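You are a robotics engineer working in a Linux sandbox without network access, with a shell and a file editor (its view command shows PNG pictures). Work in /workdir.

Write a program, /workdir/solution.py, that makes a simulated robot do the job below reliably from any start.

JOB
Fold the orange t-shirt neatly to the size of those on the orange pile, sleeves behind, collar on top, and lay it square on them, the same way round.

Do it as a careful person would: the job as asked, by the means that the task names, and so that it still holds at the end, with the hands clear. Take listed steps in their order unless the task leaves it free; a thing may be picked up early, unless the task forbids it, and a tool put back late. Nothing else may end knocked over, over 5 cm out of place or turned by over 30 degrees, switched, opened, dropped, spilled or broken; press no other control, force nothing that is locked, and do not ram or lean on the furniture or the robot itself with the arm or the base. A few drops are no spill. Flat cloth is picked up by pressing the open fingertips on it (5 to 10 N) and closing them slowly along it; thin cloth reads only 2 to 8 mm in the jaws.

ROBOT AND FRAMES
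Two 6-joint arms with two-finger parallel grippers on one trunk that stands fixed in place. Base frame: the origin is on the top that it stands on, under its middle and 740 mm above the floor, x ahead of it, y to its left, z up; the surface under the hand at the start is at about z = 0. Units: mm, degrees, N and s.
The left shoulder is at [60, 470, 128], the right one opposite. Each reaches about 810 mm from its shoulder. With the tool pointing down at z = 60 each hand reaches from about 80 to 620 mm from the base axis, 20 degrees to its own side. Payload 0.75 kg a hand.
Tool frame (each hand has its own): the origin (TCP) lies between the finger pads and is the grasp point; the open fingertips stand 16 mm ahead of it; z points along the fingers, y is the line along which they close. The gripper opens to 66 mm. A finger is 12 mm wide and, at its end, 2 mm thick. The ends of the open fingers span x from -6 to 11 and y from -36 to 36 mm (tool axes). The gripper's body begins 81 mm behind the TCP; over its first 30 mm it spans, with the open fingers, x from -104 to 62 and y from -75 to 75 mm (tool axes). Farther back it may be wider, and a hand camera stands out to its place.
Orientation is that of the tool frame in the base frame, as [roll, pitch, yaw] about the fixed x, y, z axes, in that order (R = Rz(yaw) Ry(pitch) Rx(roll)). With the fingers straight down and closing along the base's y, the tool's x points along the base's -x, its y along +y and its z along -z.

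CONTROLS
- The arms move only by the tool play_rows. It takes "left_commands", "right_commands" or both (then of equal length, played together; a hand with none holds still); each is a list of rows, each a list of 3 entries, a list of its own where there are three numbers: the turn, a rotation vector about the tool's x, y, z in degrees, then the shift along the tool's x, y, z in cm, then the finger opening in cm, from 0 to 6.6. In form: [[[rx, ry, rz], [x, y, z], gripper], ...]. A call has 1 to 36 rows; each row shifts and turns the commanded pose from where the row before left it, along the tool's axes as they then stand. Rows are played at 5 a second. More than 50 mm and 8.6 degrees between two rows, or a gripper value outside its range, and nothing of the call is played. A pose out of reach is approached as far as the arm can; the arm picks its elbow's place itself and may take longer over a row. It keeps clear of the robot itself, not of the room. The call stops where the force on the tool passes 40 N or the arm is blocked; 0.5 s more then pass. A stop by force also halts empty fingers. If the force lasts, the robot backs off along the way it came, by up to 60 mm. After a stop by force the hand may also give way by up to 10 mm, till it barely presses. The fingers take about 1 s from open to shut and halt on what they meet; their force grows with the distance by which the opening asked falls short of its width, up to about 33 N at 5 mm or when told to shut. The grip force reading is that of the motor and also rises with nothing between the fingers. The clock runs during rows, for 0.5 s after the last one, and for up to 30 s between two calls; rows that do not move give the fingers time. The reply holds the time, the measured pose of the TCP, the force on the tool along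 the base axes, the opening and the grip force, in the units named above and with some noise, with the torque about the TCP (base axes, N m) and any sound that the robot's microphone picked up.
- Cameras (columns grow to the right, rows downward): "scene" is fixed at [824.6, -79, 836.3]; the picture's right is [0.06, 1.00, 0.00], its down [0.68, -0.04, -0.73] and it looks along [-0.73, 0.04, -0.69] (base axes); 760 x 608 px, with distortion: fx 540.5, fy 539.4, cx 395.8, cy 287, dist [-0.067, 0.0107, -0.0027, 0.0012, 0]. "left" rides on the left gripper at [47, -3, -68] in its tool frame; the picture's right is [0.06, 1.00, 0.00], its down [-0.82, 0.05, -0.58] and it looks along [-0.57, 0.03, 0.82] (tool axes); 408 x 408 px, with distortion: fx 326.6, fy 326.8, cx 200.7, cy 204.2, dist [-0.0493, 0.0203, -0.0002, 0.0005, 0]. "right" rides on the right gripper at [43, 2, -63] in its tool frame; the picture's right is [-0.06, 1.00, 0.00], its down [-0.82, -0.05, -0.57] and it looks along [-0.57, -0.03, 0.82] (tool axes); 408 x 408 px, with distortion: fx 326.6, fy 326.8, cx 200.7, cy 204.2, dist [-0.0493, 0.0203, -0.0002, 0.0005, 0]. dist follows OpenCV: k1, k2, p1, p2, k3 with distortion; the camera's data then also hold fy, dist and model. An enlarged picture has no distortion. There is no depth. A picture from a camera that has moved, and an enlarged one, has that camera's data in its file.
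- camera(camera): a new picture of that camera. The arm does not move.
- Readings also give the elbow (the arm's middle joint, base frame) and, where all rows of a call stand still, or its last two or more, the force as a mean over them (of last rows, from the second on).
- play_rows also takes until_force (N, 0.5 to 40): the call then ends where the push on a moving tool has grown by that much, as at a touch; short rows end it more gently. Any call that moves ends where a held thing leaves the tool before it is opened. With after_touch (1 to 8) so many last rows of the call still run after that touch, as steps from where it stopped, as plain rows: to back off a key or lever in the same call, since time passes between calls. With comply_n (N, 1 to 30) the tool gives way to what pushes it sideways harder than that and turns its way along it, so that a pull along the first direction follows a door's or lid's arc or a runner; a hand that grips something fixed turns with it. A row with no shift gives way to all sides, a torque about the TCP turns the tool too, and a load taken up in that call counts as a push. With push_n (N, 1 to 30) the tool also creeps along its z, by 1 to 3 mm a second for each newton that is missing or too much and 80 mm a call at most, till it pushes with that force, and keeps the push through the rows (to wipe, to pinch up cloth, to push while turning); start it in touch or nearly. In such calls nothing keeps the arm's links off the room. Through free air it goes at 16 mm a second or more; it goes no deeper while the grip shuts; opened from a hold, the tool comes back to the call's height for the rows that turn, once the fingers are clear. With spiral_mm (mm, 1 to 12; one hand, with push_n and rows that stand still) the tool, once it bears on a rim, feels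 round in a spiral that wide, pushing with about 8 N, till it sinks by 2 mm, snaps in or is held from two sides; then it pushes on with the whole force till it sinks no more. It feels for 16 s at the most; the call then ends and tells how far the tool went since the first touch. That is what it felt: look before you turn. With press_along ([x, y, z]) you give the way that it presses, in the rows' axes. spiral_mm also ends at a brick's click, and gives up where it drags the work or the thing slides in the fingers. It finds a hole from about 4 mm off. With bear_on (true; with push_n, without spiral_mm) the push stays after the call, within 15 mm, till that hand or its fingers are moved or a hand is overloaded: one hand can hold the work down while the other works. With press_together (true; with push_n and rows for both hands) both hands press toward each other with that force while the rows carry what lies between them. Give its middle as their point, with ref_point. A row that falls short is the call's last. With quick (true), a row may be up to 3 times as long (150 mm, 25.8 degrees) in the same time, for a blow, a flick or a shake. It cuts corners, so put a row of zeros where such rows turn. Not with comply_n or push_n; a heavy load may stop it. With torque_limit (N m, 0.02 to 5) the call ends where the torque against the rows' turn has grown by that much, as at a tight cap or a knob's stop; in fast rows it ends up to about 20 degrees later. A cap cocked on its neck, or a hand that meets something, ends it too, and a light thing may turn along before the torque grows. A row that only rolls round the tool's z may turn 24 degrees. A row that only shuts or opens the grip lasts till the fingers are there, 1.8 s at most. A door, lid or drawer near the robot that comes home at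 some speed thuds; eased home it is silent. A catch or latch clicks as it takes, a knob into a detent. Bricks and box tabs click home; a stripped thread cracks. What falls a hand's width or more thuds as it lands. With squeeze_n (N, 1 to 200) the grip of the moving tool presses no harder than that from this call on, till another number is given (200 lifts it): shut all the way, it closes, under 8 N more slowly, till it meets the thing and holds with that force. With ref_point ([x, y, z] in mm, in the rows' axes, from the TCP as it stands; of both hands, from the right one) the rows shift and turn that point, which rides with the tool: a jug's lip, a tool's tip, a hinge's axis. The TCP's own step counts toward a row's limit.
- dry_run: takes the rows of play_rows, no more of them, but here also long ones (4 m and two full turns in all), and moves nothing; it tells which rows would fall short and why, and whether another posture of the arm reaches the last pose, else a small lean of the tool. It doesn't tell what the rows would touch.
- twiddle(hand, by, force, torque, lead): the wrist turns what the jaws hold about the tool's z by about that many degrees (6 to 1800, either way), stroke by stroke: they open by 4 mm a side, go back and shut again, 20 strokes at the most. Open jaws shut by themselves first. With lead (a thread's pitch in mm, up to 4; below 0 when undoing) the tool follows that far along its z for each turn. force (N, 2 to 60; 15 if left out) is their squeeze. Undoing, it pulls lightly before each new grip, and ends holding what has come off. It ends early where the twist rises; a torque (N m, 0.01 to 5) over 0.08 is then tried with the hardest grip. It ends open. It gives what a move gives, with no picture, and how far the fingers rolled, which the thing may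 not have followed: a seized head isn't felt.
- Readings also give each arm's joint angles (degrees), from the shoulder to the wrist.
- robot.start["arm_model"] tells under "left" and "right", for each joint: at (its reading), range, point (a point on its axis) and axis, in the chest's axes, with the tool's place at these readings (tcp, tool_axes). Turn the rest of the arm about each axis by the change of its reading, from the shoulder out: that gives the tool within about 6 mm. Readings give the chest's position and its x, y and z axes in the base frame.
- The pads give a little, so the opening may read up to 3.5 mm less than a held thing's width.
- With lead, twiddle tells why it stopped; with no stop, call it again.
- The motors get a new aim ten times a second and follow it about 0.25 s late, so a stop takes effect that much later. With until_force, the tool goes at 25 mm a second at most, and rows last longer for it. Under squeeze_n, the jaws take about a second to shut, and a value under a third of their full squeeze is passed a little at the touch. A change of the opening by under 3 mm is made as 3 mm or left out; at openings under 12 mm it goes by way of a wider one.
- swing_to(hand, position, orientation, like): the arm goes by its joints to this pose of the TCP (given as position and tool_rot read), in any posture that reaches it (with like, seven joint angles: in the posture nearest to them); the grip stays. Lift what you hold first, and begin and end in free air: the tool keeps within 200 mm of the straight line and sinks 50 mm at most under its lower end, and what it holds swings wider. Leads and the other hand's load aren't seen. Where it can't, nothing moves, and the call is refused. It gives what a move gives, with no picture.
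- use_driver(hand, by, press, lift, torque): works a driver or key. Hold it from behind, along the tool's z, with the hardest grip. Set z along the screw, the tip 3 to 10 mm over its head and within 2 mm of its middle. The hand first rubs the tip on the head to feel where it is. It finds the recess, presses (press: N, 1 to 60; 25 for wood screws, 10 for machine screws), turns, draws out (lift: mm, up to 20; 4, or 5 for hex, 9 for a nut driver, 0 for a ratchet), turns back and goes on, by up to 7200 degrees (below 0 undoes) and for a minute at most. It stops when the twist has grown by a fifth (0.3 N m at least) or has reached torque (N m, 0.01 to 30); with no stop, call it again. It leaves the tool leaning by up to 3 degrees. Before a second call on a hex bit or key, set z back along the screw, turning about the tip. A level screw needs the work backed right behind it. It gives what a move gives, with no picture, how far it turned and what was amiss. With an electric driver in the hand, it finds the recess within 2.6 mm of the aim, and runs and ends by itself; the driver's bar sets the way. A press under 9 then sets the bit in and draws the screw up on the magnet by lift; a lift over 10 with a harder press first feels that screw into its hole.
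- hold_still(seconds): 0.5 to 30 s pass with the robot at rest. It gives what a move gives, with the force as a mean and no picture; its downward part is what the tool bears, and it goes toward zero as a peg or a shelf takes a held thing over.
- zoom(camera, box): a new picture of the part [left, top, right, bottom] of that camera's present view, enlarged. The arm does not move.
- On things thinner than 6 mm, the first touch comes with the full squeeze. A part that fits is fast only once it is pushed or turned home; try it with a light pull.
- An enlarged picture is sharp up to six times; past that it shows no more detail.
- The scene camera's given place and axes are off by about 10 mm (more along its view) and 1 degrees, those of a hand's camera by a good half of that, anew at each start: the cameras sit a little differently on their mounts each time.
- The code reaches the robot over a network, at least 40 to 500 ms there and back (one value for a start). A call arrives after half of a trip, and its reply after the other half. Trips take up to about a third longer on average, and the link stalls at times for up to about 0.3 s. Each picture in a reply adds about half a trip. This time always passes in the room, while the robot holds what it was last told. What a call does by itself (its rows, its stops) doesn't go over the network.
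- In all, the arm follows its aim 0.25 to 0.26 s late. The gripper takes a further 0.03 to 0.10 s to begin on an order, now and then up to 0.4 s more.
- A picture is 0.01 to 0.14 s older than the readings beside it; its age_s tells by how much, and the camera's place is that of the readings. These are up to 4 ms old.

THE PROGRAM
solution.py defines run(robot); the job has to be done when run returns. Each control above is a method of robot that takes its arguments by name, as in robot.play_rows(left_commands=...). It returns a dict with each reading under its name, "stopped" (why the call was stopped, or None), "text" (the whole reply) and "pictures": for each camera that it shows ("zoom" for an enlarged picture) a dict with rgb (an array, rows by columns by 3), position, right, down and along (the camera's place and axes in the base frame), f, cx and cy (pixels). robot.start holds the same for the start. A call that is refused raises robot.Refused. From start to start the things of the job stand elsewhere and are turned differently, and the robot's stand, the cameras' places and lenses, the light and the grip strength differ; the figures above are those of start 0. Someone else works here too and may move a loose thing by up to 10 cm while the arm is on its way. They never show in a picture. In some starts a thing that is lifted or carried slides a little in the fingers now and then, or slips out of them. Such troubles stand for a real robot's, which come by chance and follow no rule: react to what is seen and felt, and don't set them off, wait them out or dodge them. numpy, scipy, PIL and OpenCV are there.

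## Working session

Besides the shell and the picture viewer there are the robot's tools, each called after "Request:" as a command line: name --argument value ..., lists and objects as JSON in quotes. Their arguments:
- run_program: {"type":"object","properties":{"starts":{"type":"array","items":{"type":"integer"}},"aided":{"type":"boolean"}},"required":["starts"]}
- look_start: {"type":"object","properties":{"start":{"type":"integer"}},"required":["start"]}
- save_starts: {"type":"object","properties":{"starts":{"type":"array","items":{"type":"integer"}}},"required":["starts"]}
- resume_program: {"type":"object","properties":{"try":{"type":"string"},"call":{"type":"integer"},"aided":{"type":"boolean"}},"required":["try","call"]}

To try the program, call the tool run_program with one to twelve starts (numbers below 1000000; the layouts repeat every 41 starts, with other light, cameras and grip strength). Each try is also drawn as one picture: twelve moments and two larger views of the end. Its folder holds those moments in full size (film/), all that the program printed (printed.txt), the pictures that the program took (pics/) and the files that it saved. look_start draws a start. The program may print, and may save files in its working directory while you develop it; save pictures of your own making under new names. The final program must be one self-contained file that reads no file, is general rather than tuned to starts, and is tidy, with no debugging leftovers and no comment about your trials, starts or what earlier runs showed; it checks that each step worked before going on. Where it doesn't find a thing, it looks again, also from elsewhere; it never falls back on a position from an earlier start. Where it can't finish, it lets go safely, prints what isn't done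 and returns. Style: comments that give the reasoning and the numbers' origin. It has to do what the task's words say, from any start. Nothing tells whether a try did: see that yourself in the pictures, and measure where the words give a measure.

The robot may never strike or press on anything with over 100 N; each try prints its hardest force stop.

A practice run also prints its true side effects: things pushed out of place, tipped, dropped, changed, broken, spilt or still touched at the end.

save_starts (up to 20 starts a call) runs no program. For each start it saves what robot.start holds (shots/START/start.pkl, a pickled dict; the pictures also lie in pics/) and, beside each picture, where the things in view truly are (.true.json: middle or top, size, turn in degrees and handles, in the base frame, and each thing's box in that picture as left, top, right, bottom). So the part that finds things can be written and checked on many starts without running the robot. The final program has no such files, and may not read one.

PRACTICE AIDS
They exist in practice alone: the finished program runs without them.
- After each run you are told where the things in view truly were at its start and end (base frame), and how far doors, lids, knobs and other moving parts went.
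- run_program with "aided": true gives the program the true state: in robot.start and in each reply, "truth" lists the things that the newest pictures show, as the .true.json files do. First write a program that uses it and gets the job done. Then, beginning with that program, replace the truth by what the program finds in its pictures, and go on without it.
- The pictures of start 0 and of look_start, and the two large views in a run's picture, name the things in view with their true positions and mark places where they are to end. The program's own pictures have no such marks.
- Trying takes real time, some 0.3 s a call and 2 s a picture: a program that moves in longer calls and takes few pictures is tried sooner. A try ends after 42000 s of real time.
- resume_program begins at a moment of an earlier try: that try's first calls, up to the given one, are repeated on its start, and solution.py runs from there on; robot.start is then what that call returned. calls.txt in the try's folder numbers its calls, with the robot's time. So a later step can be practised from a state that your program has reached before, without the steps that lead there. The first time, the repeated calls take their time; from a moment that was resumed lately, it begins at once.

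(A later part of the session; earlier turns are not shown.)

```bash
cd /workdir/dev; cat p.py; cat s.py; cat g.py
```

```text
# ---------------------------------------------------------------------------
# The pile
# ---------------------------------------------------------------------------

SMALLEST_GARMENT = 12000.0  # mm^2 of table that even a tight heap covers


def pieces(mask, neck=0):
    """The mask's garments, largest first, holes filled and parted where thinner than twice neck."""
    mask = ndimage.binary_fill_holes(mask)
    cores, count = ndimage.label(grown(mask, -neck) if neck else mask)
    nearest = ndimage.distance_transform_edt(cores == 0, return_distances=False, return_indices=True)
    owner = cores[tuple(nearest)] * mask
    found = []
    for number in np.nonzero(np.bincount(owner.ravel())[1:] * CELL**2 > SMALLEST_GARMENT)[0] + 1:
        found.append(largest(owner == number))
    return sorted(found, key=area, reverse=True)


def middle_of(mask):
    return GRID[mask].mean(0).astype(float)


def largest(mask):
    parts, _ = ndimage.label(mask)
    return parts == 1 + np.argmax(np.bincount(parts.ravel(), minlength=2)[1:])


def print_marks(table, mask):
    """The light and the dark part of the print on a garment."""
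    inner = grown(mask, -6) & table.known & ~table.orange
    red, blue = table.colour[..., 0], table.colour[..., 2]
    cloth_red = np.median(red[mask & table.orange])
    return [largest(grown(grown(inner & part, -2), 2)) for part in (blue > 0.7 * cloth_red, red < 0.7 * cloth_red)]


def print_place(table, mask):
    """The print's middle and its direction, from the light part to the dark one, or None."""
    light, dark = print_marks(table, mask)
    if area(light) < 400 or area(dark) < 100:
        return None
    return (middle_of(light) + middle_of(dark)) / 2, unit(middle_of(dark) - middle_of(light))


class Stack:
    """A folded shirt or a pile of them: a box with its collar toward up."""

    def __init__(self, centre, up, width, length, top):
        self.centre, self.up, self.width, self.length, self.top = centre, up, width, length, top

    @classmethod
    def around(cls, mask, up, top):
        """The box round a mask, squared to its long sides, which run roughly along up."""
        points = outline(mask)
        for _ in range(2):
            along, across = ((points - middle_of(mask)) @ np.array([up, left_of(up)]).T).T
            middle = np.abs(along) < 0.33 * np.ptp(along)
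            slopes = [np.polyfit(along[middle & side], across[middle & side], 1)[0] for side in (across > 0, across < 0)]
            up = unit(up + np.mean(slopes) * left_of(up))
        axes = np.array([up, left_of(up)])
        local = points @ axes.T
        low, high = np.percentile(local, [1, 99], axis=0)
        sides = local[np.abs(local[:, 0] - (low + high)[0] / 2) < 0.38 * (high - low)[0], 1]
        low[1], high[1] = (np.median(sides[beyond]) for beyond in (sides < sides.mean(), sides > sides.mean()))
        return cls((low + high) / 2 @ axes, up, (high - low)[1], (high - low)[0], top)

    def point(self, local):
        return self.centre + local @ np.array([self.up, left_of(self.up)])

    def local(self, points):
        return (points - self.centre) @ np.array([self.up, left_of(self.up)]).T

    def corners(self, margin=0.0):
        reach = np.array([self.up * (self.length / 2 + margin), left_of(self.up) * (self.width / 2 + margin)])
        return self.centre + np.array([[1, 1], [1, -1], [-1, -1], [-1, 1]]) @ reach

    def rim(self):
        """Points all round it, in its own axes."""
        steps = np.array([[a, b] for a in (-1, -0.4, 0.4, 1) for b in (-1, -0.4, 0.4, 1) if 1 in (abs(a), abs(b))])
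        return steps * (self.length / 2, self.width / 2)

    def box(self, margin):
        return np.vstack([lifted(self.corners(margin), z) for z in (0.0, self.top)])

    @property
    def pose(self):
        return np.r_[self.centre, heading(self.up)]

    def at(self, pose):
        return Stack(pose[:2], toward(pose[2]), self.width, self.length, self.top)


def hull_of(points):
    return polygon_mask(cv2.convexHull(np.float32(points))[:, 0])


def box_round(mask, top=75.0):
    """The smallest box round a garment, as high as a heap; None for an empty mask."""
    if not mask.any():
        return None
    centre, (length, width), angle = cv2.minAreaRect(outline(mask).astype(np.float32))
    return Stack(np.array(centre), toward(angle), width, length, top)


def squareness(mask):
    return area(mask) / np.prod(cv2.minAreaRect(outline(mask).astype(np.float32))[1])


def printed_stack(table, mask):
    """The folded shirt that mask shows, or None. The print's dark part lies nearer to the collar."""
    found = print_place(table, mask)
    return Stack.around(mask, found[1], table.z) if found and squareness(mask) > 0.8 else None


def find_pile(table, within=True):
    """The pile and the other garments on a map."""
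    garments = sorted(pieces(table.orange & within, neck=35), key=squareness, reverse=True)
    for number, mask in enumerate(garments):
        if pile := printed_stack(table, mask):
            return pile, garments[:number] + garments[number + 1:]
    return None, garments


# ---------------------------------------------------------------------------
# How the shirt lies
# ---------------------------------------------------------------------------

# Half of the flat shirt's outline, measured on a map: x from the hem to the collar, y across.
HEM, ARMPIT, CUFF_LOW, CUFF_TOP, SHOULDER_SEAM, NECK_SIDE, NECK = HALF_OUTLINE = np.array(
    [[0, 157], [252, 159], [248, 200], [332, 246], [390, 140], [432, 53], [418, 0]], float)
PATTERN = np.vstack([HALF_OUTLINE, HALF_OUTLINE[-2::-1] * (1, -1)])
PATTERN_DISTANCE = signed_distance(polygon_mask(PATTERN))
PATTERN_MIDDLE = middle_of(PATTERN_DISTANCE < 0)


def mirrored(point, side):
    return point * np.array([1, side])


class Lie:
    """The pattern on the table; what would lie beyond a straight fold is turned over it."""

    def __init__(self, x, y, angle, fold_angle=0.0, fold_at=5000.0):
        self.origin, self.angle = np.array([x, y]), angle
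        self.up = toward(angle)
        self.axes = np.array([self.up, left_of(self.up)])
        self.normal, self.fold_at = toward(fold_angle), fold_at
        self.match = 0.0

    def on_pattern(self, points):
        return (points - self.origin) @ self.axes.T + PATTERN_MIDDLE

    def unfolded(self, pattern_points):
        return (pattern_points - PATTERN_MIDDLE) @ self.axes + self.origin

    def beyond(self, points):
        return (points - self.origin) @ self.normal - self.fold_at

    def turned_over(self, points):
        return points - 2 * self.beyond(points)[..., None] * self.normal

    def on_table(self, pattern_points):
        points = self.unfolded(pattern_points)
        return np.where(self.beyond(points)[..., None] > 0, self.turned_over(points), points)

    def layer_distances(self, points):
        return [map_value(PATTERN_DISTANCE, self.on_pattern(at)) for at in (points, self.turned_over(points))]

    def outline_distance(self, points):
        return np.maximum(np.minimum(*self.layer_distances(points)), self.beyond(points))

    def is_free(self, pattern_point):
        """Whether this corner has no other layer over or under it, or lies at the fold's end."""
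        point = self.on_table(pattern_point[None])
        return max(self.layer_distances(point))[0] > 12 or abs(self.beyond(point)[0]) < 35


def fit_lie(mask, guesses):
    """The Lie that matches the mask best, refined from each of the guesses of its numbers."""
    near = grown(mask, 70)[::4, ::4]
    points, seen = GRID[::4, ::4][near].astype(float), signed_distance(mask)[::4, ::4][near]
    lies = []
    for numbers in guesses:
        for band in (25, 8):
            numbers = least_squares(lambda n: np.tanh(Lie(*n).outline_distance(points) / band) - np.tanh(seen / band),
                                    numbers, x_scale='jac', max_nfev=12, diff_step=None).x
        lie = Lie(*numbers)
        covered = lie.outline_distance(points) < 0
        lie.match = (covered & (seen < 0)).sum() / (covered | (seen < 0)).sum()
        lies.append(lie)
    return max(lies, key=lambda lie: lie.match)


def flat_lie(mask):
    return fit_lie(mask, [[*middle_of(mask), angle] for angle in range(0, 360, 45)])


class Folds:
    """The shapes of the pattern folded once in every way, to compare a mask with."""

    def __init__(self):
        # Points behind a fold that runs along the y axis, with the shape's middle at y = 0.
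        self.points = plane_grid((-495, 0), (-330, 331), 10).reshape(-1, 2).astype(float)
        self.numbers, shapes = [], []
        for angle in range(0, 360, 6):
            reach = ((PATTERN - PATTERN_MIDDLE) @ toward(-angle)).max()
            for depth in np.arange(0, reach + 12, 12):
                covered = Lie(-depth, 0, angle, 0, depth).outline_distance(self.points) < 0
                shift = -self.points[covered, 1].mean()
                self.numbers.append((depth, shift, angle))
                shapes.append(Lie(-depth, shift, angle, 0, depth).outline_distance(self.points) < 0)
        self.shapes = np.array(shapes, np.float32)

    def lie(self, mask):
        """A fold shows as a long edge of the mask's hull."""
        hull = cv2.approxPolyDP(cv2.convexHull(outline(mask).astype(np.float32)), 14, True)[:, 0].astype(float)
        edges = sorted(zip(hull, np.roll(hull, -1, 0)), key=lambda edge: -distance(*edge))[:4]
        middle, guesses = middle_of(mask), []
        for a, b in edges:
            normal = left_of(unit(b - a))
            normal *= np.sign((a - middle) @ normal)
            axes = np.array([normal, left_of(normal)])
            foot = middle + normal * np.percentile((outline(mask) - middle) @ normal, 90)
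            seen = (map_value(mask, foot + self.points @ axes) > 0.5).astype(np.float32)
            common = self.shapes @ seen
            matches = common / (self.shapes.sum(1) + seen.sum() - common)
            for n in np.argsort(-matches)[:2]:
                depth, shift, angle = self.numbers[n]
                guesses.append((matches[n], [*(foot + np.array([-depth, shift]) @ axes),
                                             angle + heading(normal), heading(normal), depth]))
        return fit_lie(mask, [numbers for _, numbers in sorted(guesses, key=lambda guess: -guess[0])[:4]])


# ---------------------------------------------------------------------------
# Spreading the shirt
# ---------------------------------------------------------------------------

HANG_Z = 535.0   # the shirt's longest line, from a hem corner to the far sleeve, hangs free
LAY_Z = 12.0
HEM_GRIP = np.array([17.0, 140.0])  # where on the pattern a hem corner is pinched
CUFF_GRIP = np.array([322.0, 225.0])
PRINT = np.array([[268.0, 0.0], [325.0, 0.0]])  # the print's light and dark part
HEM_DROP, CUFF_DROP, ENDS_DROP = 420.0, 345.0, 290.0  # how far the shirt hangs below each pair of grips
CHANGE_OF_HANDS = 60.0  # what an extra lay costs, in the measure of the other costs


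def nearest_alike(yaw, wanted):
    """The jaws are alike both ways round: yaw or its opposite, whichever is nearer to wanted."""
    return wanted + wrap(2 * (yaw - wanted)) / 2


def tip_near(mask, point, size=40.0):
    """Where to pinch the cloth's tip at point, and the heading in which the tip points."""
    cells = GRID[mask].astype(float)
    grip = cells[distance(cells, point) < size].mean(0)
    return grip, heading(grip - cells[distance(cells, point) < 2 * size].mean(0))


def corner_near(mask, point, outward):
    """The mask's point near this one that stands out most in the given direction."""
    points = outline(mask)
    away = distance(points, point)
    points = points[away < away.min() + 45]
    return points[np.argmax(points @ outward)]


def farthest_pair(mask):
    points = outline(mask)[::3]
    spans = distance(points[:, None], points)
    return points[list(np.unravel_index(spans.argmax(), spans.shape))]


def plan_line(room, grip, yaw, surface=0.0):
    """One hand hangs the shirt up by grip and lays it down in a line, so that its lowest corner trails."""
    places, angles, directions = placings()
    line = placed(np.array([[x, y] for x in np.linspace(-260, 290, 10) for y in (-70, 0, 70)]), places, directions)
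    tails, ends = places - 260 * directions, places + 260 * directions
    shared = 2 * room.crowding(line) + 0.02 * distance(tails, grip) + 0.5 * np.maximum(np.abs(ends[:, 1]) - 430, 0)
    traits = np.c_[places / 50, 3 * directions]
    options = []
    for hand in HANDS:
        turned = yaw + np.array([0.0, 30, -30, 60, -60, 90])
        strains = pinch_strain(hand, np.tile(grip, (6, 1)), turned) + np.abs(turned - yaw) / 100
        if np.isinf(strains.min()):
            continue
        # The run-up may come in at an angle, where the arm would not reach straight behind the line.
        bends = np.array([0.0, -35, 35, -70, 70])
        run_ups = tails - 150 * directions_of(angles + bends[:, None])
        reaches = distance(run_ups, SHOULDER[hand][:2])
        run_up_costs = (0.05 * np.abs(bends)[:, None] + 0.3 * np.maximum(reaches - 620, 0) + 1000 * (reaches > 670)
                        + 0.2 * np.maximum(70 - map_value(room.to_things, run_ups), 0)
                        + 0.6 * np.maximum(150 - distance(run_ups, 0), 0))
        starts = run_ups[run_up_costs.argmin(0), np.arange(len(angles))]
        costs = (shared + run_up_costs.min(0) + 0.3 * stretch(hand, ends)
                 + 0.3 * stretch(other(hand), tails + 70 * directions))

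        def build(n):
            # Up high the arm reaches farthest with the hand in line with it.
            first, top, last = (heading(point - SHOULDER[hand][:2]) for point in (grip, starts[n], ends[n]))
            first, last = nearest_alike(turned[strains.argmin()], first), nearest_alike(angles[n], last)
            carry = Carry({hand: smooth([
                [*grip, surface, first], [*grip, surface + 110, first], [*(grip + starts[n]) / 2, 400, top],
                [*starts[n], HANG_Z, top], [*tails[n], HANG_Z - 40, top],
                [*(tails[n] + 130 * directions[n]), HANG_Z - 120, top],
                [*(ends[n] - 30 * directions[n]), 45, last], [*ends[n], LAY_Z, last]], 120)}, skews=(0,))
            carry.footprint = line[n]
            return carry
        options.append(first_possible(costs, build, traits))
    return easiest(options)


class Lays:
    """Ways in which both hands lift the shirt by two grips, stretch it and lay it down, trailing."""

    def __init__(self, grips, span, drop, sides=(1, -1)):
        """The cloth hangs down by drop. The hands lead toward the given sides of the line
        from the first grip to the second (1: its left)."""
        self.grips, self.span, self.drop, self.sides = grips, span, drop, sides

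    def best(self, costs, ends, angles, run=None):
        """The best of the lays that end at ends, leading along angles, after a run of that length."""
        directions = directions_of(angles)
        starts = ends - (run or self.drop + 50) * directions
        costs = costs + 0.5 * np.maximum(110 - distance(starts, 0), 0)
        options = []
        for first_hand in HANDS:
            # Lines are headings from the right hand to the left one; past 115 degrees off y the arms would cross.
            line_now = 90 + wrap(heading(SIDE[first_hand] * (self.grips[0] - self.grips[1])) - 90)
            within = all(min(pinch_strain(hand, np.tile(grip, (3, 1)), line_now + np.array([0, 25, -25]))) < np.inf
                         for hand, grip in zip((first_hand, other(first_hand)), self.grips))
            for side in self.sides if within and abs(line_now - 90) < 115 else ():
                lines = 90 + wrap(angles + 90 * side * SIDE[first_hand] - 90)
                halves = self.span / 2 * directions_of(lines)
                stretches = np.array([stretch(hand, at + SIDE[hand] * halves, easy)
                                      for hand in HANDS for at, easy in ((starts, 620), (ends, 570))])
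                effort = 0.03 * np.abs(lines - line_now) + 0.05 * np.abs(lines - 90) + 0.3 * stretches.sum(0)
                carry = first_possible(np.where((np.abs(lines - 90) < 110) & (stretches < 130).all(0), costs + effort, np.inf),
                                       lambda n: self._carry(line_now, lines[n], starts[n], ends[n]),
                                       np.c_[ends / 50, 3 * directions])
                if carry:
                    carry.side = side
                    carry.released = [carry.ways[hand][-1, :2] for hand in (first_hand, other(first_hand))]
                    options.append(carry)
        return easiest(options)

    def _carry(self, line_now, line, start, end):
        middle, apart_now, high = np.mean(self.grips, 0), distance(*self.grips), self.drop + 10
        direction = unit(end - start)
        # A shallow touch-down makes the cloth trail instead of piling up.
        poses = smooth([[*middle, 0, line_now, apart_now], [*middle, 90, line_now, apart_now],
                        [*(middle + start) / 2, 0.75 * high, (line_now + line) / 2, self.span],
                        [*start, high, line, self.span], [*(start + 0.28 * (end - start)), high - 70, line, self.span],
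                        [*(end - 30 * direction), 40, line, self.span], [*end, LAY_Z, line, self.span]], 80)
        offsets = lifted(poses[:, 4:] / 2 * directions_of(poses[:, 3]), 0.0)
        carry = Carry({hand: np.c_[poses[:, :3] + SIDE[hand] * offsets, poses[:, 3]] for hand in HANDS})
        carry.direction = direction
        carry.footprint = placed(np.array([[x, y * max(200, self.span / 2)] for x in (20, 20 - self.drop)
                                           for y in (-1, 1)]), end, direction)
        return carry

    def anywhere(self, room, by_cuffs=False):
        """Wherever there is room; by the cuffs, so that the hem can best be taken next."""
        places, angles, directions = placings()
        shape = np.array([[x, y] for x in np.linspace(-0.5, 0.5, 7) * self.drop for y in np.linspace(-245, 245, 7)])
        costs = 2 * room.crowding(placed(shape, places, directions))
        ends = places + (self.drop / 2 - 20) * directions
        if by_cuffs:
            near = costs < costs.min() + 70
            costs[~near] = np.inf
            costs[near] += np.minimum(hem_access(ends[near] - (CUFF_GRIP - HEM_GRIP)[0] * directions[near], angles[near]),
                                      CHANGE_OF_HANDS)
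        return self.best(costs, ends, angles)

    def onto(self, lie):
        """The lay by the hem's corners that leaves the shirt lying so."""
        return self.best(np.zeros(1), lie.unfolded(HEM_GRIP[None] * (1, 0)), np.array([lie.angle + 180]))

    def crosswise(self, room):
        """A short lay that leaves the hem about along x, so that the hands can change corners."""
        ends, angles, directions = placings(20.0, 10.0)
        shape = np.array([[x, y] for x in (20, -80, -180, -280) for y in np.linspace(-160, 160, 5)])
        across = (np.abs(directions[:, 0]) < 0.3) & (np.abs(ends[:, 1]) < 250)
        ends, angles, directions = ends[across], angles[across], directions[across]
        costs = 2 * room.crowding(placed(shape, ends, directions)) + hem_access(ends, angles + 180)
        return self.best(costs, ends, angles, run=260.0)


def hem_access(middles, angles):
    """How awkward it is to take the hem of shirts that lie back up, collar toward angles, with the
    left hand at the left corner, as the last lay needs it; inf where that cannot be done."""
    costs = np.where(np.abs(wrap(angles)) < 106, 0.05 * np.abs(wrap(angles)), np.inf)
    for hand in HANDS:
        good = np.isfinite(costs)
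        corners = middles[good] + SIDE[hand] * (HEM_GRIP[1] + 8) * directions_of(angles[good] + 90)
        costs[good] += 20 * np.min([pinch_strain(hand, corners, angles[good] + 90 + skew) + abs(skew) / 100
                                    for skew in (0, 25, -25)], 0)
    return costs


def facing(lie, marks, back_up):
    """1 if the part of the shirt before the fold has its front up, else -1.
    marks: where the print's two parts are seen, if they are. back_up: it was laid so."""
    beyond = lie.beyond(lie.unfolded(PRINT))
    for mark, spot, past in zip(marks, lie.on_table(PRINT), beyond):
        if mark is not None and distance(mark, spot) < 70 and abs(past) > 20:
            return -np.sign(past)
    if back_up:
        return -1
    return np.sign(beyond[np.argmax(np.abs(beyond))]) * (1 if all(mark is None for mark in marks) else -1)


def corner_grip(lie, mask, corner, grip):
    """Where to pinch a corner of the pattern: grip, moved as far as the mask shows the corner to be off."""
    at, inside = lie.on_table(np.array([corner, grip]))
    return corner_near(mask, at, unit(at - inside)) + inside - at


def flaws(lie, mask):
    """By how many mm the shirt's outline departs from the flat pattern's. A tucked sleeve does
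    not count, and a pleat at the hem counts little, since both end up inside."""
    edge = [[x, y] for x in np.linspace(40, 230, 6) for y in (-HEM[1], HEM[1])] + [[22, y] for y in (-120, -60, 0, 60, 120)]
    edge += [mirrored(point, side) for point in (NECK_SIDE, NECK, (NECK_SIDE + SHOULDER_SEAM) / 2) for side in (1, -1)]
    return max(map_value(signed_distance(mask), lie.unfolded(np.array(edge))).max(),
               lie.outline_distance(outline(mask)).max() - 15)
```

```bash
cd /workdir/dev; cat f.py; cat u.py; cat w.py
```

```text
# ---------------------------------------------------------------------------
# Folding
# ---------------------------------------------------------------------------

SLEEVE_X = 305.0  # where along the pattern the sleeves are pinched
HEM_BITE = 24.0   # and how far from the hem the sides are; farther in, the corner flops back
# The side folds taper toward the hem. That gives the flaps there enough cloth to stay down,
# and makes up for the width that the cross fold squeezes out of them.
HEM_TAPER = 15.0
SIDE_LOOP, CROSS_LOOP = 33.0, 14.0  # cloth that the round of a fold and the pinched ridge take up
SHOULDER_Y = 68.0                   # the cross fold's grips hold both the shoulder and the sleeve's flap
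COLLAR_EXTRA = 6.0                  # the collar's tips stand out beyond the shoulders


def fold_place(room):
    """Where both hands reach all of the flat shirt: straight ahead, hem near. The collar keeps
    on the table, and the hem far enough from the pole for the collar to be folded over it."""
    return Lie(np.clip(room.far_edge - NECK_SIDE[0] - 10, 78, 122) + PATTERN_MIDDLE[0], 0.0, 0.0)


def edge_at(mask, start, direction):
    """How far from start the mask ends along direction."""
    steps = np.arange(0.0, 320)
    return steps[map_value(mask, start + steps[:, None] * direction) > 0.5].max(initial=0)


def side_edges(lie, mask, side, stations):
    """How far the shirt reaches to one side of its middle line at these x of the pattern."""
    return np.array([edge_at(mask, lie.unfolded(np.array([x, 0.0])), side * left_of(lie.up)) for x in stations])


def tracked(lie, mask, open_sides):
    """The pattern's place from the parts of the outline that no fold has changed."""
    points = outline(mask)
    numbers = before = np.r_[lie.origin, lie.angle]
    for tolerance in (12, 5, 3):
        x, y = Lie(*numbers).on_pattern(points).T
        use = (x > 370) & (np.abs(y) < 72)
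        for side in open_sides:
            use |= (x > 45) & (x < 225) & (side * y > 0)
        if use.sum() < 30:
            break
        # The collar alone tells little of the angle; without a side, the hem is taken to have stayed.
        def misfit(n):
            hem_moved = Lie(*before).on_pattern(Lie(*n).unfolded(np.zeros(2)))[1]
            return np.r_[Lie(*n).outline_distance(points[use]), np.full(0 if open_sides else 20, hem_moved)]
        numbers = least_squares(misfit, numbers, loss='cauchy', f_scale=tolerance, x_scale=(1, 1, 0.3)).x
    return Lie(*numbers)


def along_strip(lie, mask):
    """The Lie moved onto the middle line of the strip that the side folds have left."""
    stations = np.arange(130.0, 380, 20)
    middles = (side_edges(lie, mask, 1, stations) - side_edges(lie, mask, -1, stations)) / 2
    slope, offset = np.polyfit(stations - PATTERN_MIDDLE[0], middles, 1)
    return Lie(*(lie.origin + offset * left_of(lie.up)), lie.angle + np.degrees(np.arctan(slope)))


def fold_way(edge, goal, inward, bite, opening, land, last_tilt):
    """The way that turns the cloth's edge over from edge to goal. The inner finger bites this far
    in from the edge and the outer one stands on the table, so little cloth is gathered."""
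    start, end = edge + bite * inward, goal - bite * inward
    free = distance(start, end) / 2 + 5
    # The arc is high, so that the flap hangs and does not shove the shirt. The fingers end
    # pointing back at the fold, as the cloth runs.
    rows = [[*(start - opening / 2 * inward), 0, 0]] + [
        [*(start + part * (end - start)), z, swing * last_tilt]
        for part, z, swing in ((0, 0.35 * free + 8, 0), (0.2, 0.75 * free + 10, 0), (0.5, 0.9 * free + 12, 0.3),
                               (0.8, 0.65 * free + 12, 0.7), (1.04, 0.2 * free + land, 1), (1, land, 1))]
    return np.array([[x, y, z, heading(inward) - 90, 0, tilt] for x, y, z, tilt in rows])


def side_way(lie, side, x, reach, goal, last_tilt):
    """The way for the edge at x of the pattern, from reach to goal beside the middle line."""
    edge, landing = lie.unfolded(np.array([[x, side * reach], [x, side * goal]]))
    return fold_way(edge, landing, -side * left_of(lie.up), 25.0, 36.0, 14.0, last_tilt)


def plan_side_fold(lie, side, grips):
    """One or both hands turn a side over. grips: (x, reach, goal) for each, the hem's first."""
    options = []
    for tilt in (-50.0, -25.0, 0.0):
        ways = [side_way(lie, side, *grip, tilt if grip[0] > 150 else -45.0) for grip in grips]
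        # The far hand comes across to the hem, which it only reaches with its jaws askew.
        options += [Carry(dict(zip(hands, ways)), 36.0, 22.0, (0, 25, -25, 45, -45)) for hands in (HANDS, HANDS[::-1])]
        for carry in options[-2:]:
            carry.strain += (50 + tilt) / 500
    return easiest(options)


def cross_fold_x(length):
    """Where on the pattern to fold across, for the collar's half to come out this long."""
    return NECK_SIDE[0] - length - COLLAR_EXTRA - CROSS_LOOP


def plan_cross_fold(lie, edges, length):
    """Both hands turn the shoulders at edges over onto the hem."""
    fold = cross_fold_x(length)
    ways = []
    for edge, opposite in zip(edges, edges[::-1]):
        x, y = lie.on_pattern(edge)
        way = fold_way(edge, lie.unfolded(np.array([2 * fold + CROSS_LOOP - x, y])), -lie.up, 38.0, 44.0, 22.0, -40.0)
        # The hands are wider than the grips are apart, so their fingers lean toward each other.
        way[:, 4] = np.sign(toward(way[0, 3]) @ (opposite - edge))
        ways.append(way)
    for lean in (30, 40, 50):
        leaning = [way * [1, 1, 1, 1, lean, 1] for way in ways]
        if carry := easiest(Carry(dict(zip(hands, leaning)), pace=30.0) for hands in (HANDS, HANDS[::-1])):
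            return carry
    return None


def folded_at(lie, pile):
    """Where the folded shirt will lie."""
    middle = cross_fold_x(pile.length) - pile.length / 2
    return Stack(lie.unfolded(np.array([middle, 0.0])), -lie.up, pile.width, pile.length, 0.0)


# ---------------------------------------------------------------------------
# Sliding the pile
# ---------------------------------------------------------------------------
# The pile may lie where the shirt has to be spread, or where only one arm reaches. So it is slid
# aside, or within reach of both, and back to its place in the end. Pushed by two open fingertips
# it moves like a car: straight on or in a wide bend, but hardly sideways.

PUSH_Z = 8.0         # the fingertips meet the lowest shirt, and the upper ones ride along
PUSH_RUN = 32.0      # they come down this far behind it
PUSH_LEAN = 30.0     # the hand stays clear of what lies on top
PUSH_SLANT = 7.0     # degrees; at more than about 10 the fingertips slip along the cloth
SPIN_RADIUS = 105.0  # how far from its middle the pile bears on the table, on average
LONGEST_PUSH = 400.0
REACH_CELL = np.array([20.0, 20.0, 15.0])
REACH_FROM = np.array([-200.0, -800.0, 0.0])


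def arc_poses(start, end, parts):
    """Poses (x, y, heading) on the circular arcs between poses (..., 3), at these parts of the way."""
    swing, chord = wrap(end[..., 2:] - start[..., 2:]), (end - start)[..., :2]
    lengths = distance(chord, 0)[..., None] * parts * np.sinc(swing * parts / 360) / np.sinc(swing / 360)
    courses = heading(np.moveaxis(chord, -1, 0))[..., None] + swing * (parts - 1) / 2
    return np.concatenate([start[..., None, :2] + lengths[..., None] * directions_of(courses),
                           (start[..., 2:] + swing * parts)[..., None]], -1)


def push_contacts(pile, start, end):
    """For pushes between poses (n, 3): the heading of the push in the pile's axes, where the fingers
    touch (from its middle, along and across that heading), and the cost; inf where it would not follow."""
    swing, chord = wrap(end[:, 2] - start[:, 2]), (end - start)[:, :2]
    length = np.maximum(distance(chord, 0), 1)
    course = heading(chord.T) - swing / 2 - start[:, 2]
    slant = wrap(4 * course) / 4
    face = np.round(course - slant)
    depth, breadth = np.where(face % 180 == 0, [[pile.length], [pile.width]], [[pile.width], [pile.length]]) / 2
    # To turn the pile, the force has to pass its middle on the outside of the bend.
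    aside = -SPIN_RADIUS**2 * 2 * np.sin(np.radians(swing / 2)) / length - depth * np.tan(np.radians(slant))
    good = (np.abs(slant) < PUSH_SLANT) & (np.abs(aside) < breadth - FULLY_OPEN / 2 - 12) & (length < LONGEST_PUSH)
    costs = 1 + length / 400 + 0.3 * (slant / PUSH_SLANT)**2 + 0.3 * (aside / 60)**2
    return face, np.c_[-depth, aside], np.where(good & (np.abs(swing) < 100) & (length > 8), costs, np.inf)


def finger_poses(pile, start, end, count):
    """The fingertips' x, y and heading along pushes between poses (n, 3), with the run-up first."""
    face, contacts, _ = push_contacts(pile, start, end)
    poses = arc_poses(start, end, np.r_[0, np.linspace(0, 1, count)])
    poses[..., 2] += face[:, None]
    contacts = np.repeat(contacts[:, None, None], count + 1, 1)
    contacts[:, 0, 0, 0] -= PUSH_RUN
    poses[..., :2] = placed(contacts, poses[..., :2], directions_of(poses[..., 2]))[..., 0, :]
    return poses


@cache
def push_reach(hand):
    """Whether the hand can push, on a grid of x, y and heading."""
    poses = REACH_FROM + REACH_CELL * np.moveaxis(np.indices((48, 81, 24)), 0, -1)
    axes = [tool_axes(poses[0, 0, :, 2] + 90 * (1 - flip), flip * lean) for flip in (1, -1) for lean in (PUSH_LEAN, 15.0)]
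    return np.any([reaches(hand, lifted(poses[..., :2], PUSH_Z), each, 36) for each in axes], 0)


def push_carry(pile, start, end, in_the_way):
    count = int(max(distance(start[:2], end[:2]) / 40, abs(wrap(end[2] - start[2])) / 10)) + 2
    poses = finger_poses(pile, start[None], end[None], count)[0]
    poses = np.vstack([poses, poses[-1] - [*20 * toward(poses[-1, 2]), 0]])
    way = np.c_[lifted(poses[:, :2], 0.0), poses[:, 2], np.full(len(poses), PUSH_LEAN)]
    carries = [Carry({hand: way}, FULLY_OPEN, 20.0, (0,), level=True, give=16.0, hover_z=125.0) for hand in HANDS]
    return easiest(carry for carry, hand in zip(carries, HANDS)
                   if carry.possible and not (in_the_way and touches(hand, carry.paths[hand], in_the_way)))


def plan_push(room, pile, home, shirt, goal_costs, confirm=None):
    """The first of the pushes that bring the pile to a goal, and the pose after it; or None.
    shirt: a box to keep clear of, if any. goal_costs rates poses; confirm may still reject one."""
    clearance = np.minimum(TO_ROBOT, room.to_edge + 10) - 15
    free = np.minimum(TO_ROBOT - 30, np.minimum(room.to_edge + 12, room.far_edge - 20 - GRID[..., 0]))
    if shirt:
        to_shirt = signed_distance(polygon_mask(shirt.corners()))
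        clearance, free = np.minimum(clearance, to_shirt - 22), np.minimum(free, to_shirt - 25)

    def margins(poses):
        return map_value(clearance, placed(pile.rim(), poses[..., :2], directions_of(poses[..., 2]))).min(-1)

    # A road map of random poses, denser round here and round home. Where the pile has less than
    # the margins now or at home, that much will do nearby.
    random = np.random.default_rng(0)
    poses = np.vstack([pile.pose, home.pose, random.uniform((60, -480, 0), (room.far_edge - 90, 480, 360), (2600, 3)),
                       *(centre + random.normal(size=(count, 3)) * spread for centre, count, spread in (
                           (home.pose, 150, (9, 9, 4)), (home.pose, 300, (60, 60, 18)), (pile.pose, 400, (110, 110, 35))))])
    ends, lacking = poses[:2, :2], np.minimum(margins(poses[:2]) - 6, 0)

    def fits(poses):
        nearness = np.clip(1.3 - distance(poses[..., None, :2], ends) / 150, 0, 1)
        return margins(poses) >= (nearness * lacking).min(-1)

    poses = poses[fits(poses)]
    first, second = np.nonzero(distance(poses[:, None, :2], poses[:, :2]) < LONGEST_PUSH)
    costs = push_contacts(pile, poses[first], poses[second])[2]
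    first, second, costs = (column[np.isfinite(costs)] for column in (first, second, costs))
    fingers = finger_poses(pile, poses[first], poses[second], 5)
    x, y, angle = np.moveaxis(np.round((fingers - REACH_FROM) / REACH_CELL).astype(int), -1, 0)
    good = np.any([push_reach(hand)[x.clip(0, 47), y.clip(0, 80), angle % 24].all(1) for hand in HANDS], 0)
    good[good] = (map_value(free, fingers[good, :, :2]) > 0).all(1)
    good[good] = fits(arc_poses(poses[first[good]], poses[second[good]], np.linspace(0.1, 0.9, 5))).all(1)
    first, second, costs = first[good], second[good], costs[good]
    goals, carries = goal_costs(poses), {}
    goals[0] = np.inf
    for _ in range(60):
        spent, before = dijkstra(csr_matrix((costs, (first, second)), (len(poses),) * 2), indices=0, return_predecessors=True)
        route = [np.argmin(spent + goals)]
        if np.isinf((spent + goals)[route[0]]):
            break
        if confirm and not confirm(pile.at(poses[route[0]])):
            goals[route[0]] = np.inf
            continue
        while route[0]:
            route.insert(0, before[route[0]])
        for a, b in zip(route, route[1:]):
            if (a, b) not in carries:
                carries[a, b] = push_carry(pile, poses[a], poses[b], shirt)
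            if carries[a, b] is None:
                costs[(first == a) & (second == b)] = np.inf
                break
        else:
            log('  route', poses[route].round().tolist())  #D
            return carries[0, route[1]], poses[route[1]]
    return None


def despite_errors(costs_of, poses):
    """The worst of the costs round each pose, since a push may miss by a few centimetres."""
    misses = np.array([[22, 0, 0], [0, 22, 0], [0, 0, 7]])
    return np.max([costs_of(poses + sign * miss) for miss in misses for sign in (1, -1)], 0)


def push(arms, carry):
    (hand, path), = carry.paths.items()
    hover(arms, carry)
    felt = feel_table(arms, carry.postures(1))
    numbers = [[1]] + [list(range(first, min(first + 3, len(path) - 2))) for first in range(2, len(path) - 2, 3)] + [[-2]]
    glide(arms, [[carry.postures(number) for number in stretch] for stretch in numbers], {hand: felt[hand] + PUSH_Z}, carry.pace)
    arms.play([({hand: shifted(hand, path[-1], [0, 0, z])}, None, 30) for z in (felt[hand] + PUSH_Z + 8, 110)])


# ---------------------------------------------------------------------------
# Onto the pile
# ---------------------------------------------------------------------------
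# Hung from one hand a folded shirt falls apart, and dragged it shoves the pile's top shirt off.
# So each hand slides a finger under one side, near the fold, and holds all layers there.

SCOOP_TILT, SCOOP_OPENING = -55.0, 60.0  # any flatter, and the finger rail would meet the table
SCOOP_RUN, SCOOP_DEPTH = 24.0, 26.0      # the lower finger glides from this far outside to this far under
# From the lower fingertip to the middle between both, forward and up.
SCOOP_AHEAD, SCOOP_RISE = (SCOOP_OPENING / 2 + 1) * toward(-SCOOP_TILT)
FROM_FOLD = 62.0   # near enough to the fold for the hem to hang, far enough to hold the sleeves
TAUT = 5.0         # each hand draws this far outward, or the shirt sags between them
RELEASE_Z = 31.0   # over the pile; the lower finger drops as the jaws open and must not drag it
# The collar meets the pile first; from there the hands swing down to the fold's end. Rows of how
# far from the collar's edge and how high they are, as parts of the length that hangs.
LAY_ARC = np.array([[0.1, 1.1], [0.15, 0.92], [0.45, 0.75], [0.72, 0.52], [0.9, 0.28], [1.0, 0.0]])


def arc_over(pile, stack):
    """The grips' middle while the stack is laid on the pile: along the pile from its centre, and z."""
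    hang = stack.length - FROM_FOLD
    return np.c_[stack.length / 2 - hang * LAY_ARC[:, 0], pile.top + np.maximum(hang * LAY_ARC[:, 1] + 12, RELEASE_Z)]


def scoop_hand(stack, side):
    return 'left' if side * stack.up[0] > 0 else 'right'


def plan_transfer(stack, mask, pile):
    """The Carry that takes the folded shirt from the table onto the pile, or None."""
    spine = stack.point(np.array([FROM_FOLD - stack.length / 2, 0.0]))
    first = heading(stack.up)
    last = first + wrap(heading(pile.up) - first)
    arc = [[*(pile.centre + along * pile.up), z, last] for along, z in arc_over(pile, stack)]
    poses = np.vstack([[*spine, 70, first], [*(spine + 20 * stack.up), 140, first],
                       smooth([[*(spine + 40 * stack.up), arc[0][2], first], arc[0]], 80), arc[1:]])
    ways = {}
    for side in (1, -1):
        out = side * left_of(stack.up)
        reach = edge_at(mask, spine, out) - SCOOP_AHEAD
        rows = [[*(spine + (reach + step) * out), SCOOP_RISE, first] for step in (SCOOP_RUN, -SCOOP_DEPTH)]
        rows += [[*((x, y) + side * (reach - SCOOP_DEPTH + TAUT * (z > 70)) * toward(angle + 90)), z, angle]
                 for x, y, z, angle in poses]
        ways[scoop_hand(stack, side)] = np.c_[np.array(rows) + [0, 0, 0, 90 * side - 90],
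                                              np.tile([0, SCOOP_TILT], (len(rows), 1))]
    carry = Carry(ways, SCOOP_OPENING, 22.0, (0,), give=26.0)
    in_the_way = carry.possible and any(touches(hand, path[:5], pile) for hand, path in carry.paths.items())
    return carry if carry.possible and not in_the_way else None


def touches(hand, q, box):
    """Whether the hand comes within 5 mm of a box that stands on the table."""
    centres = balls(hand, q)
    beyond = np.concatenate([np.abs(box.local(centres[..., :2])) - (box.length / 2, box.width / 2),
                             centres[..., 2:] - box.top], -1)
    return (distance(np.maximum(beyond, 0), 0) < BALL_RADII + 5).any()


def transfer_costs(stack, pile, poses):
    """For many poses of the pile at once: how awkward the transfer would be; inf where it looks impossible."""
    costs = np.abs(wrap(poses[:, 2] - heading(stack.up))) / 60
    arc = arc_over(pile, stack)[[0, 3, -1]]
    grip = stack.width / 2 - SCOOP_DEPTH - SCOOP_AHEAD + TAUT
    directions = directions_of(poses[:, 2])
    hanging = placed(np.array([[arc[0, 0], y] for y in (-90, 0, 90)]), poses[:, :2], directions)
    good = (map_value(TO_ROBOT, hanging) > 35).all(1)
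    for side in (1, -1):
        tips = lifted(placed(np.c_[arc[:, 0], np.full(3, side * grip)], poses[:, :2], directions), 0.0)
        tips[..., 2] = arc[:, 1]
        good &= np.any([reaches(scoop_hand(stack, side), tips,
                                tool_axes(poses[:, 2:] + 90 * (side - flip), 0.0, flip * SCOOP_TILT), 42).all(1)
                        for flip in (1, -1)], 0)
        # The hand lies low beside the stack while it scoops, with its motor to one side.
        for x in (-85, 0, 85):
            for y in (40, 130):
                spot = stack.point(np.array([FROM_FOLD - stack.length / 2 + x * y / 130, side * (stack.width / 2 + y)])) - poses[:, :2]
                local = np.c_[(spot * directions).sum(1), (spot * directions[:, ::-1] * (-1, 1)).sum(1)]
                good &= (np.abs(local) > (pile.length / 2 + 20, pile.width / 2 + 20)).any(1)
    return np.where(good, costs, np.inf)


def scoop(arms, carry):
    hover(arms, carry)
    felt = feel_table(arms, carry.postures(1))
    # A tilted finger jams if it presses while it slides, so it keeps 2 mm above the table.
    steps = [[{hand: shifted(hand, path[1], part * (carry.ways[hand][1] - carry.ways[hand][0])[:3])
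               for hand, path in carry.paths.items()}] for part in np.linspace(0, 1, 6)]
    shut(arms, glide(arms, steps, {hand: height + 2 for hand, height in felt.items()}, 8))
    return felt


def transfer(arms, carry):
    felt = scoop(arms, carry)
    log('  scooped', {h: (arms.tip(h), arms.width(h)) for h in HANDS})  #D
    follow(arms, carry, 3, len(carry) - 5)
    arms.robot.camera(camera='scene')  #D
    glide(arms, [[carry.postures(number) for number in numbers] for numbers in ((-5,), (-4, -3), (-2,), (-1,))], felt, carry.pace)
    if min(arms.width(hand) for hand in HANDS) < EMPTY:
        raise Blocked('the cloth slipped out')
    arms.robot.camera(camera='scene')  #D
    let_go(arms, HANDS, 30.0, {hand: np.r_[55 * toward(way[-1, 3] + 90), 16] for hand, way in carry.ways.items()})
```

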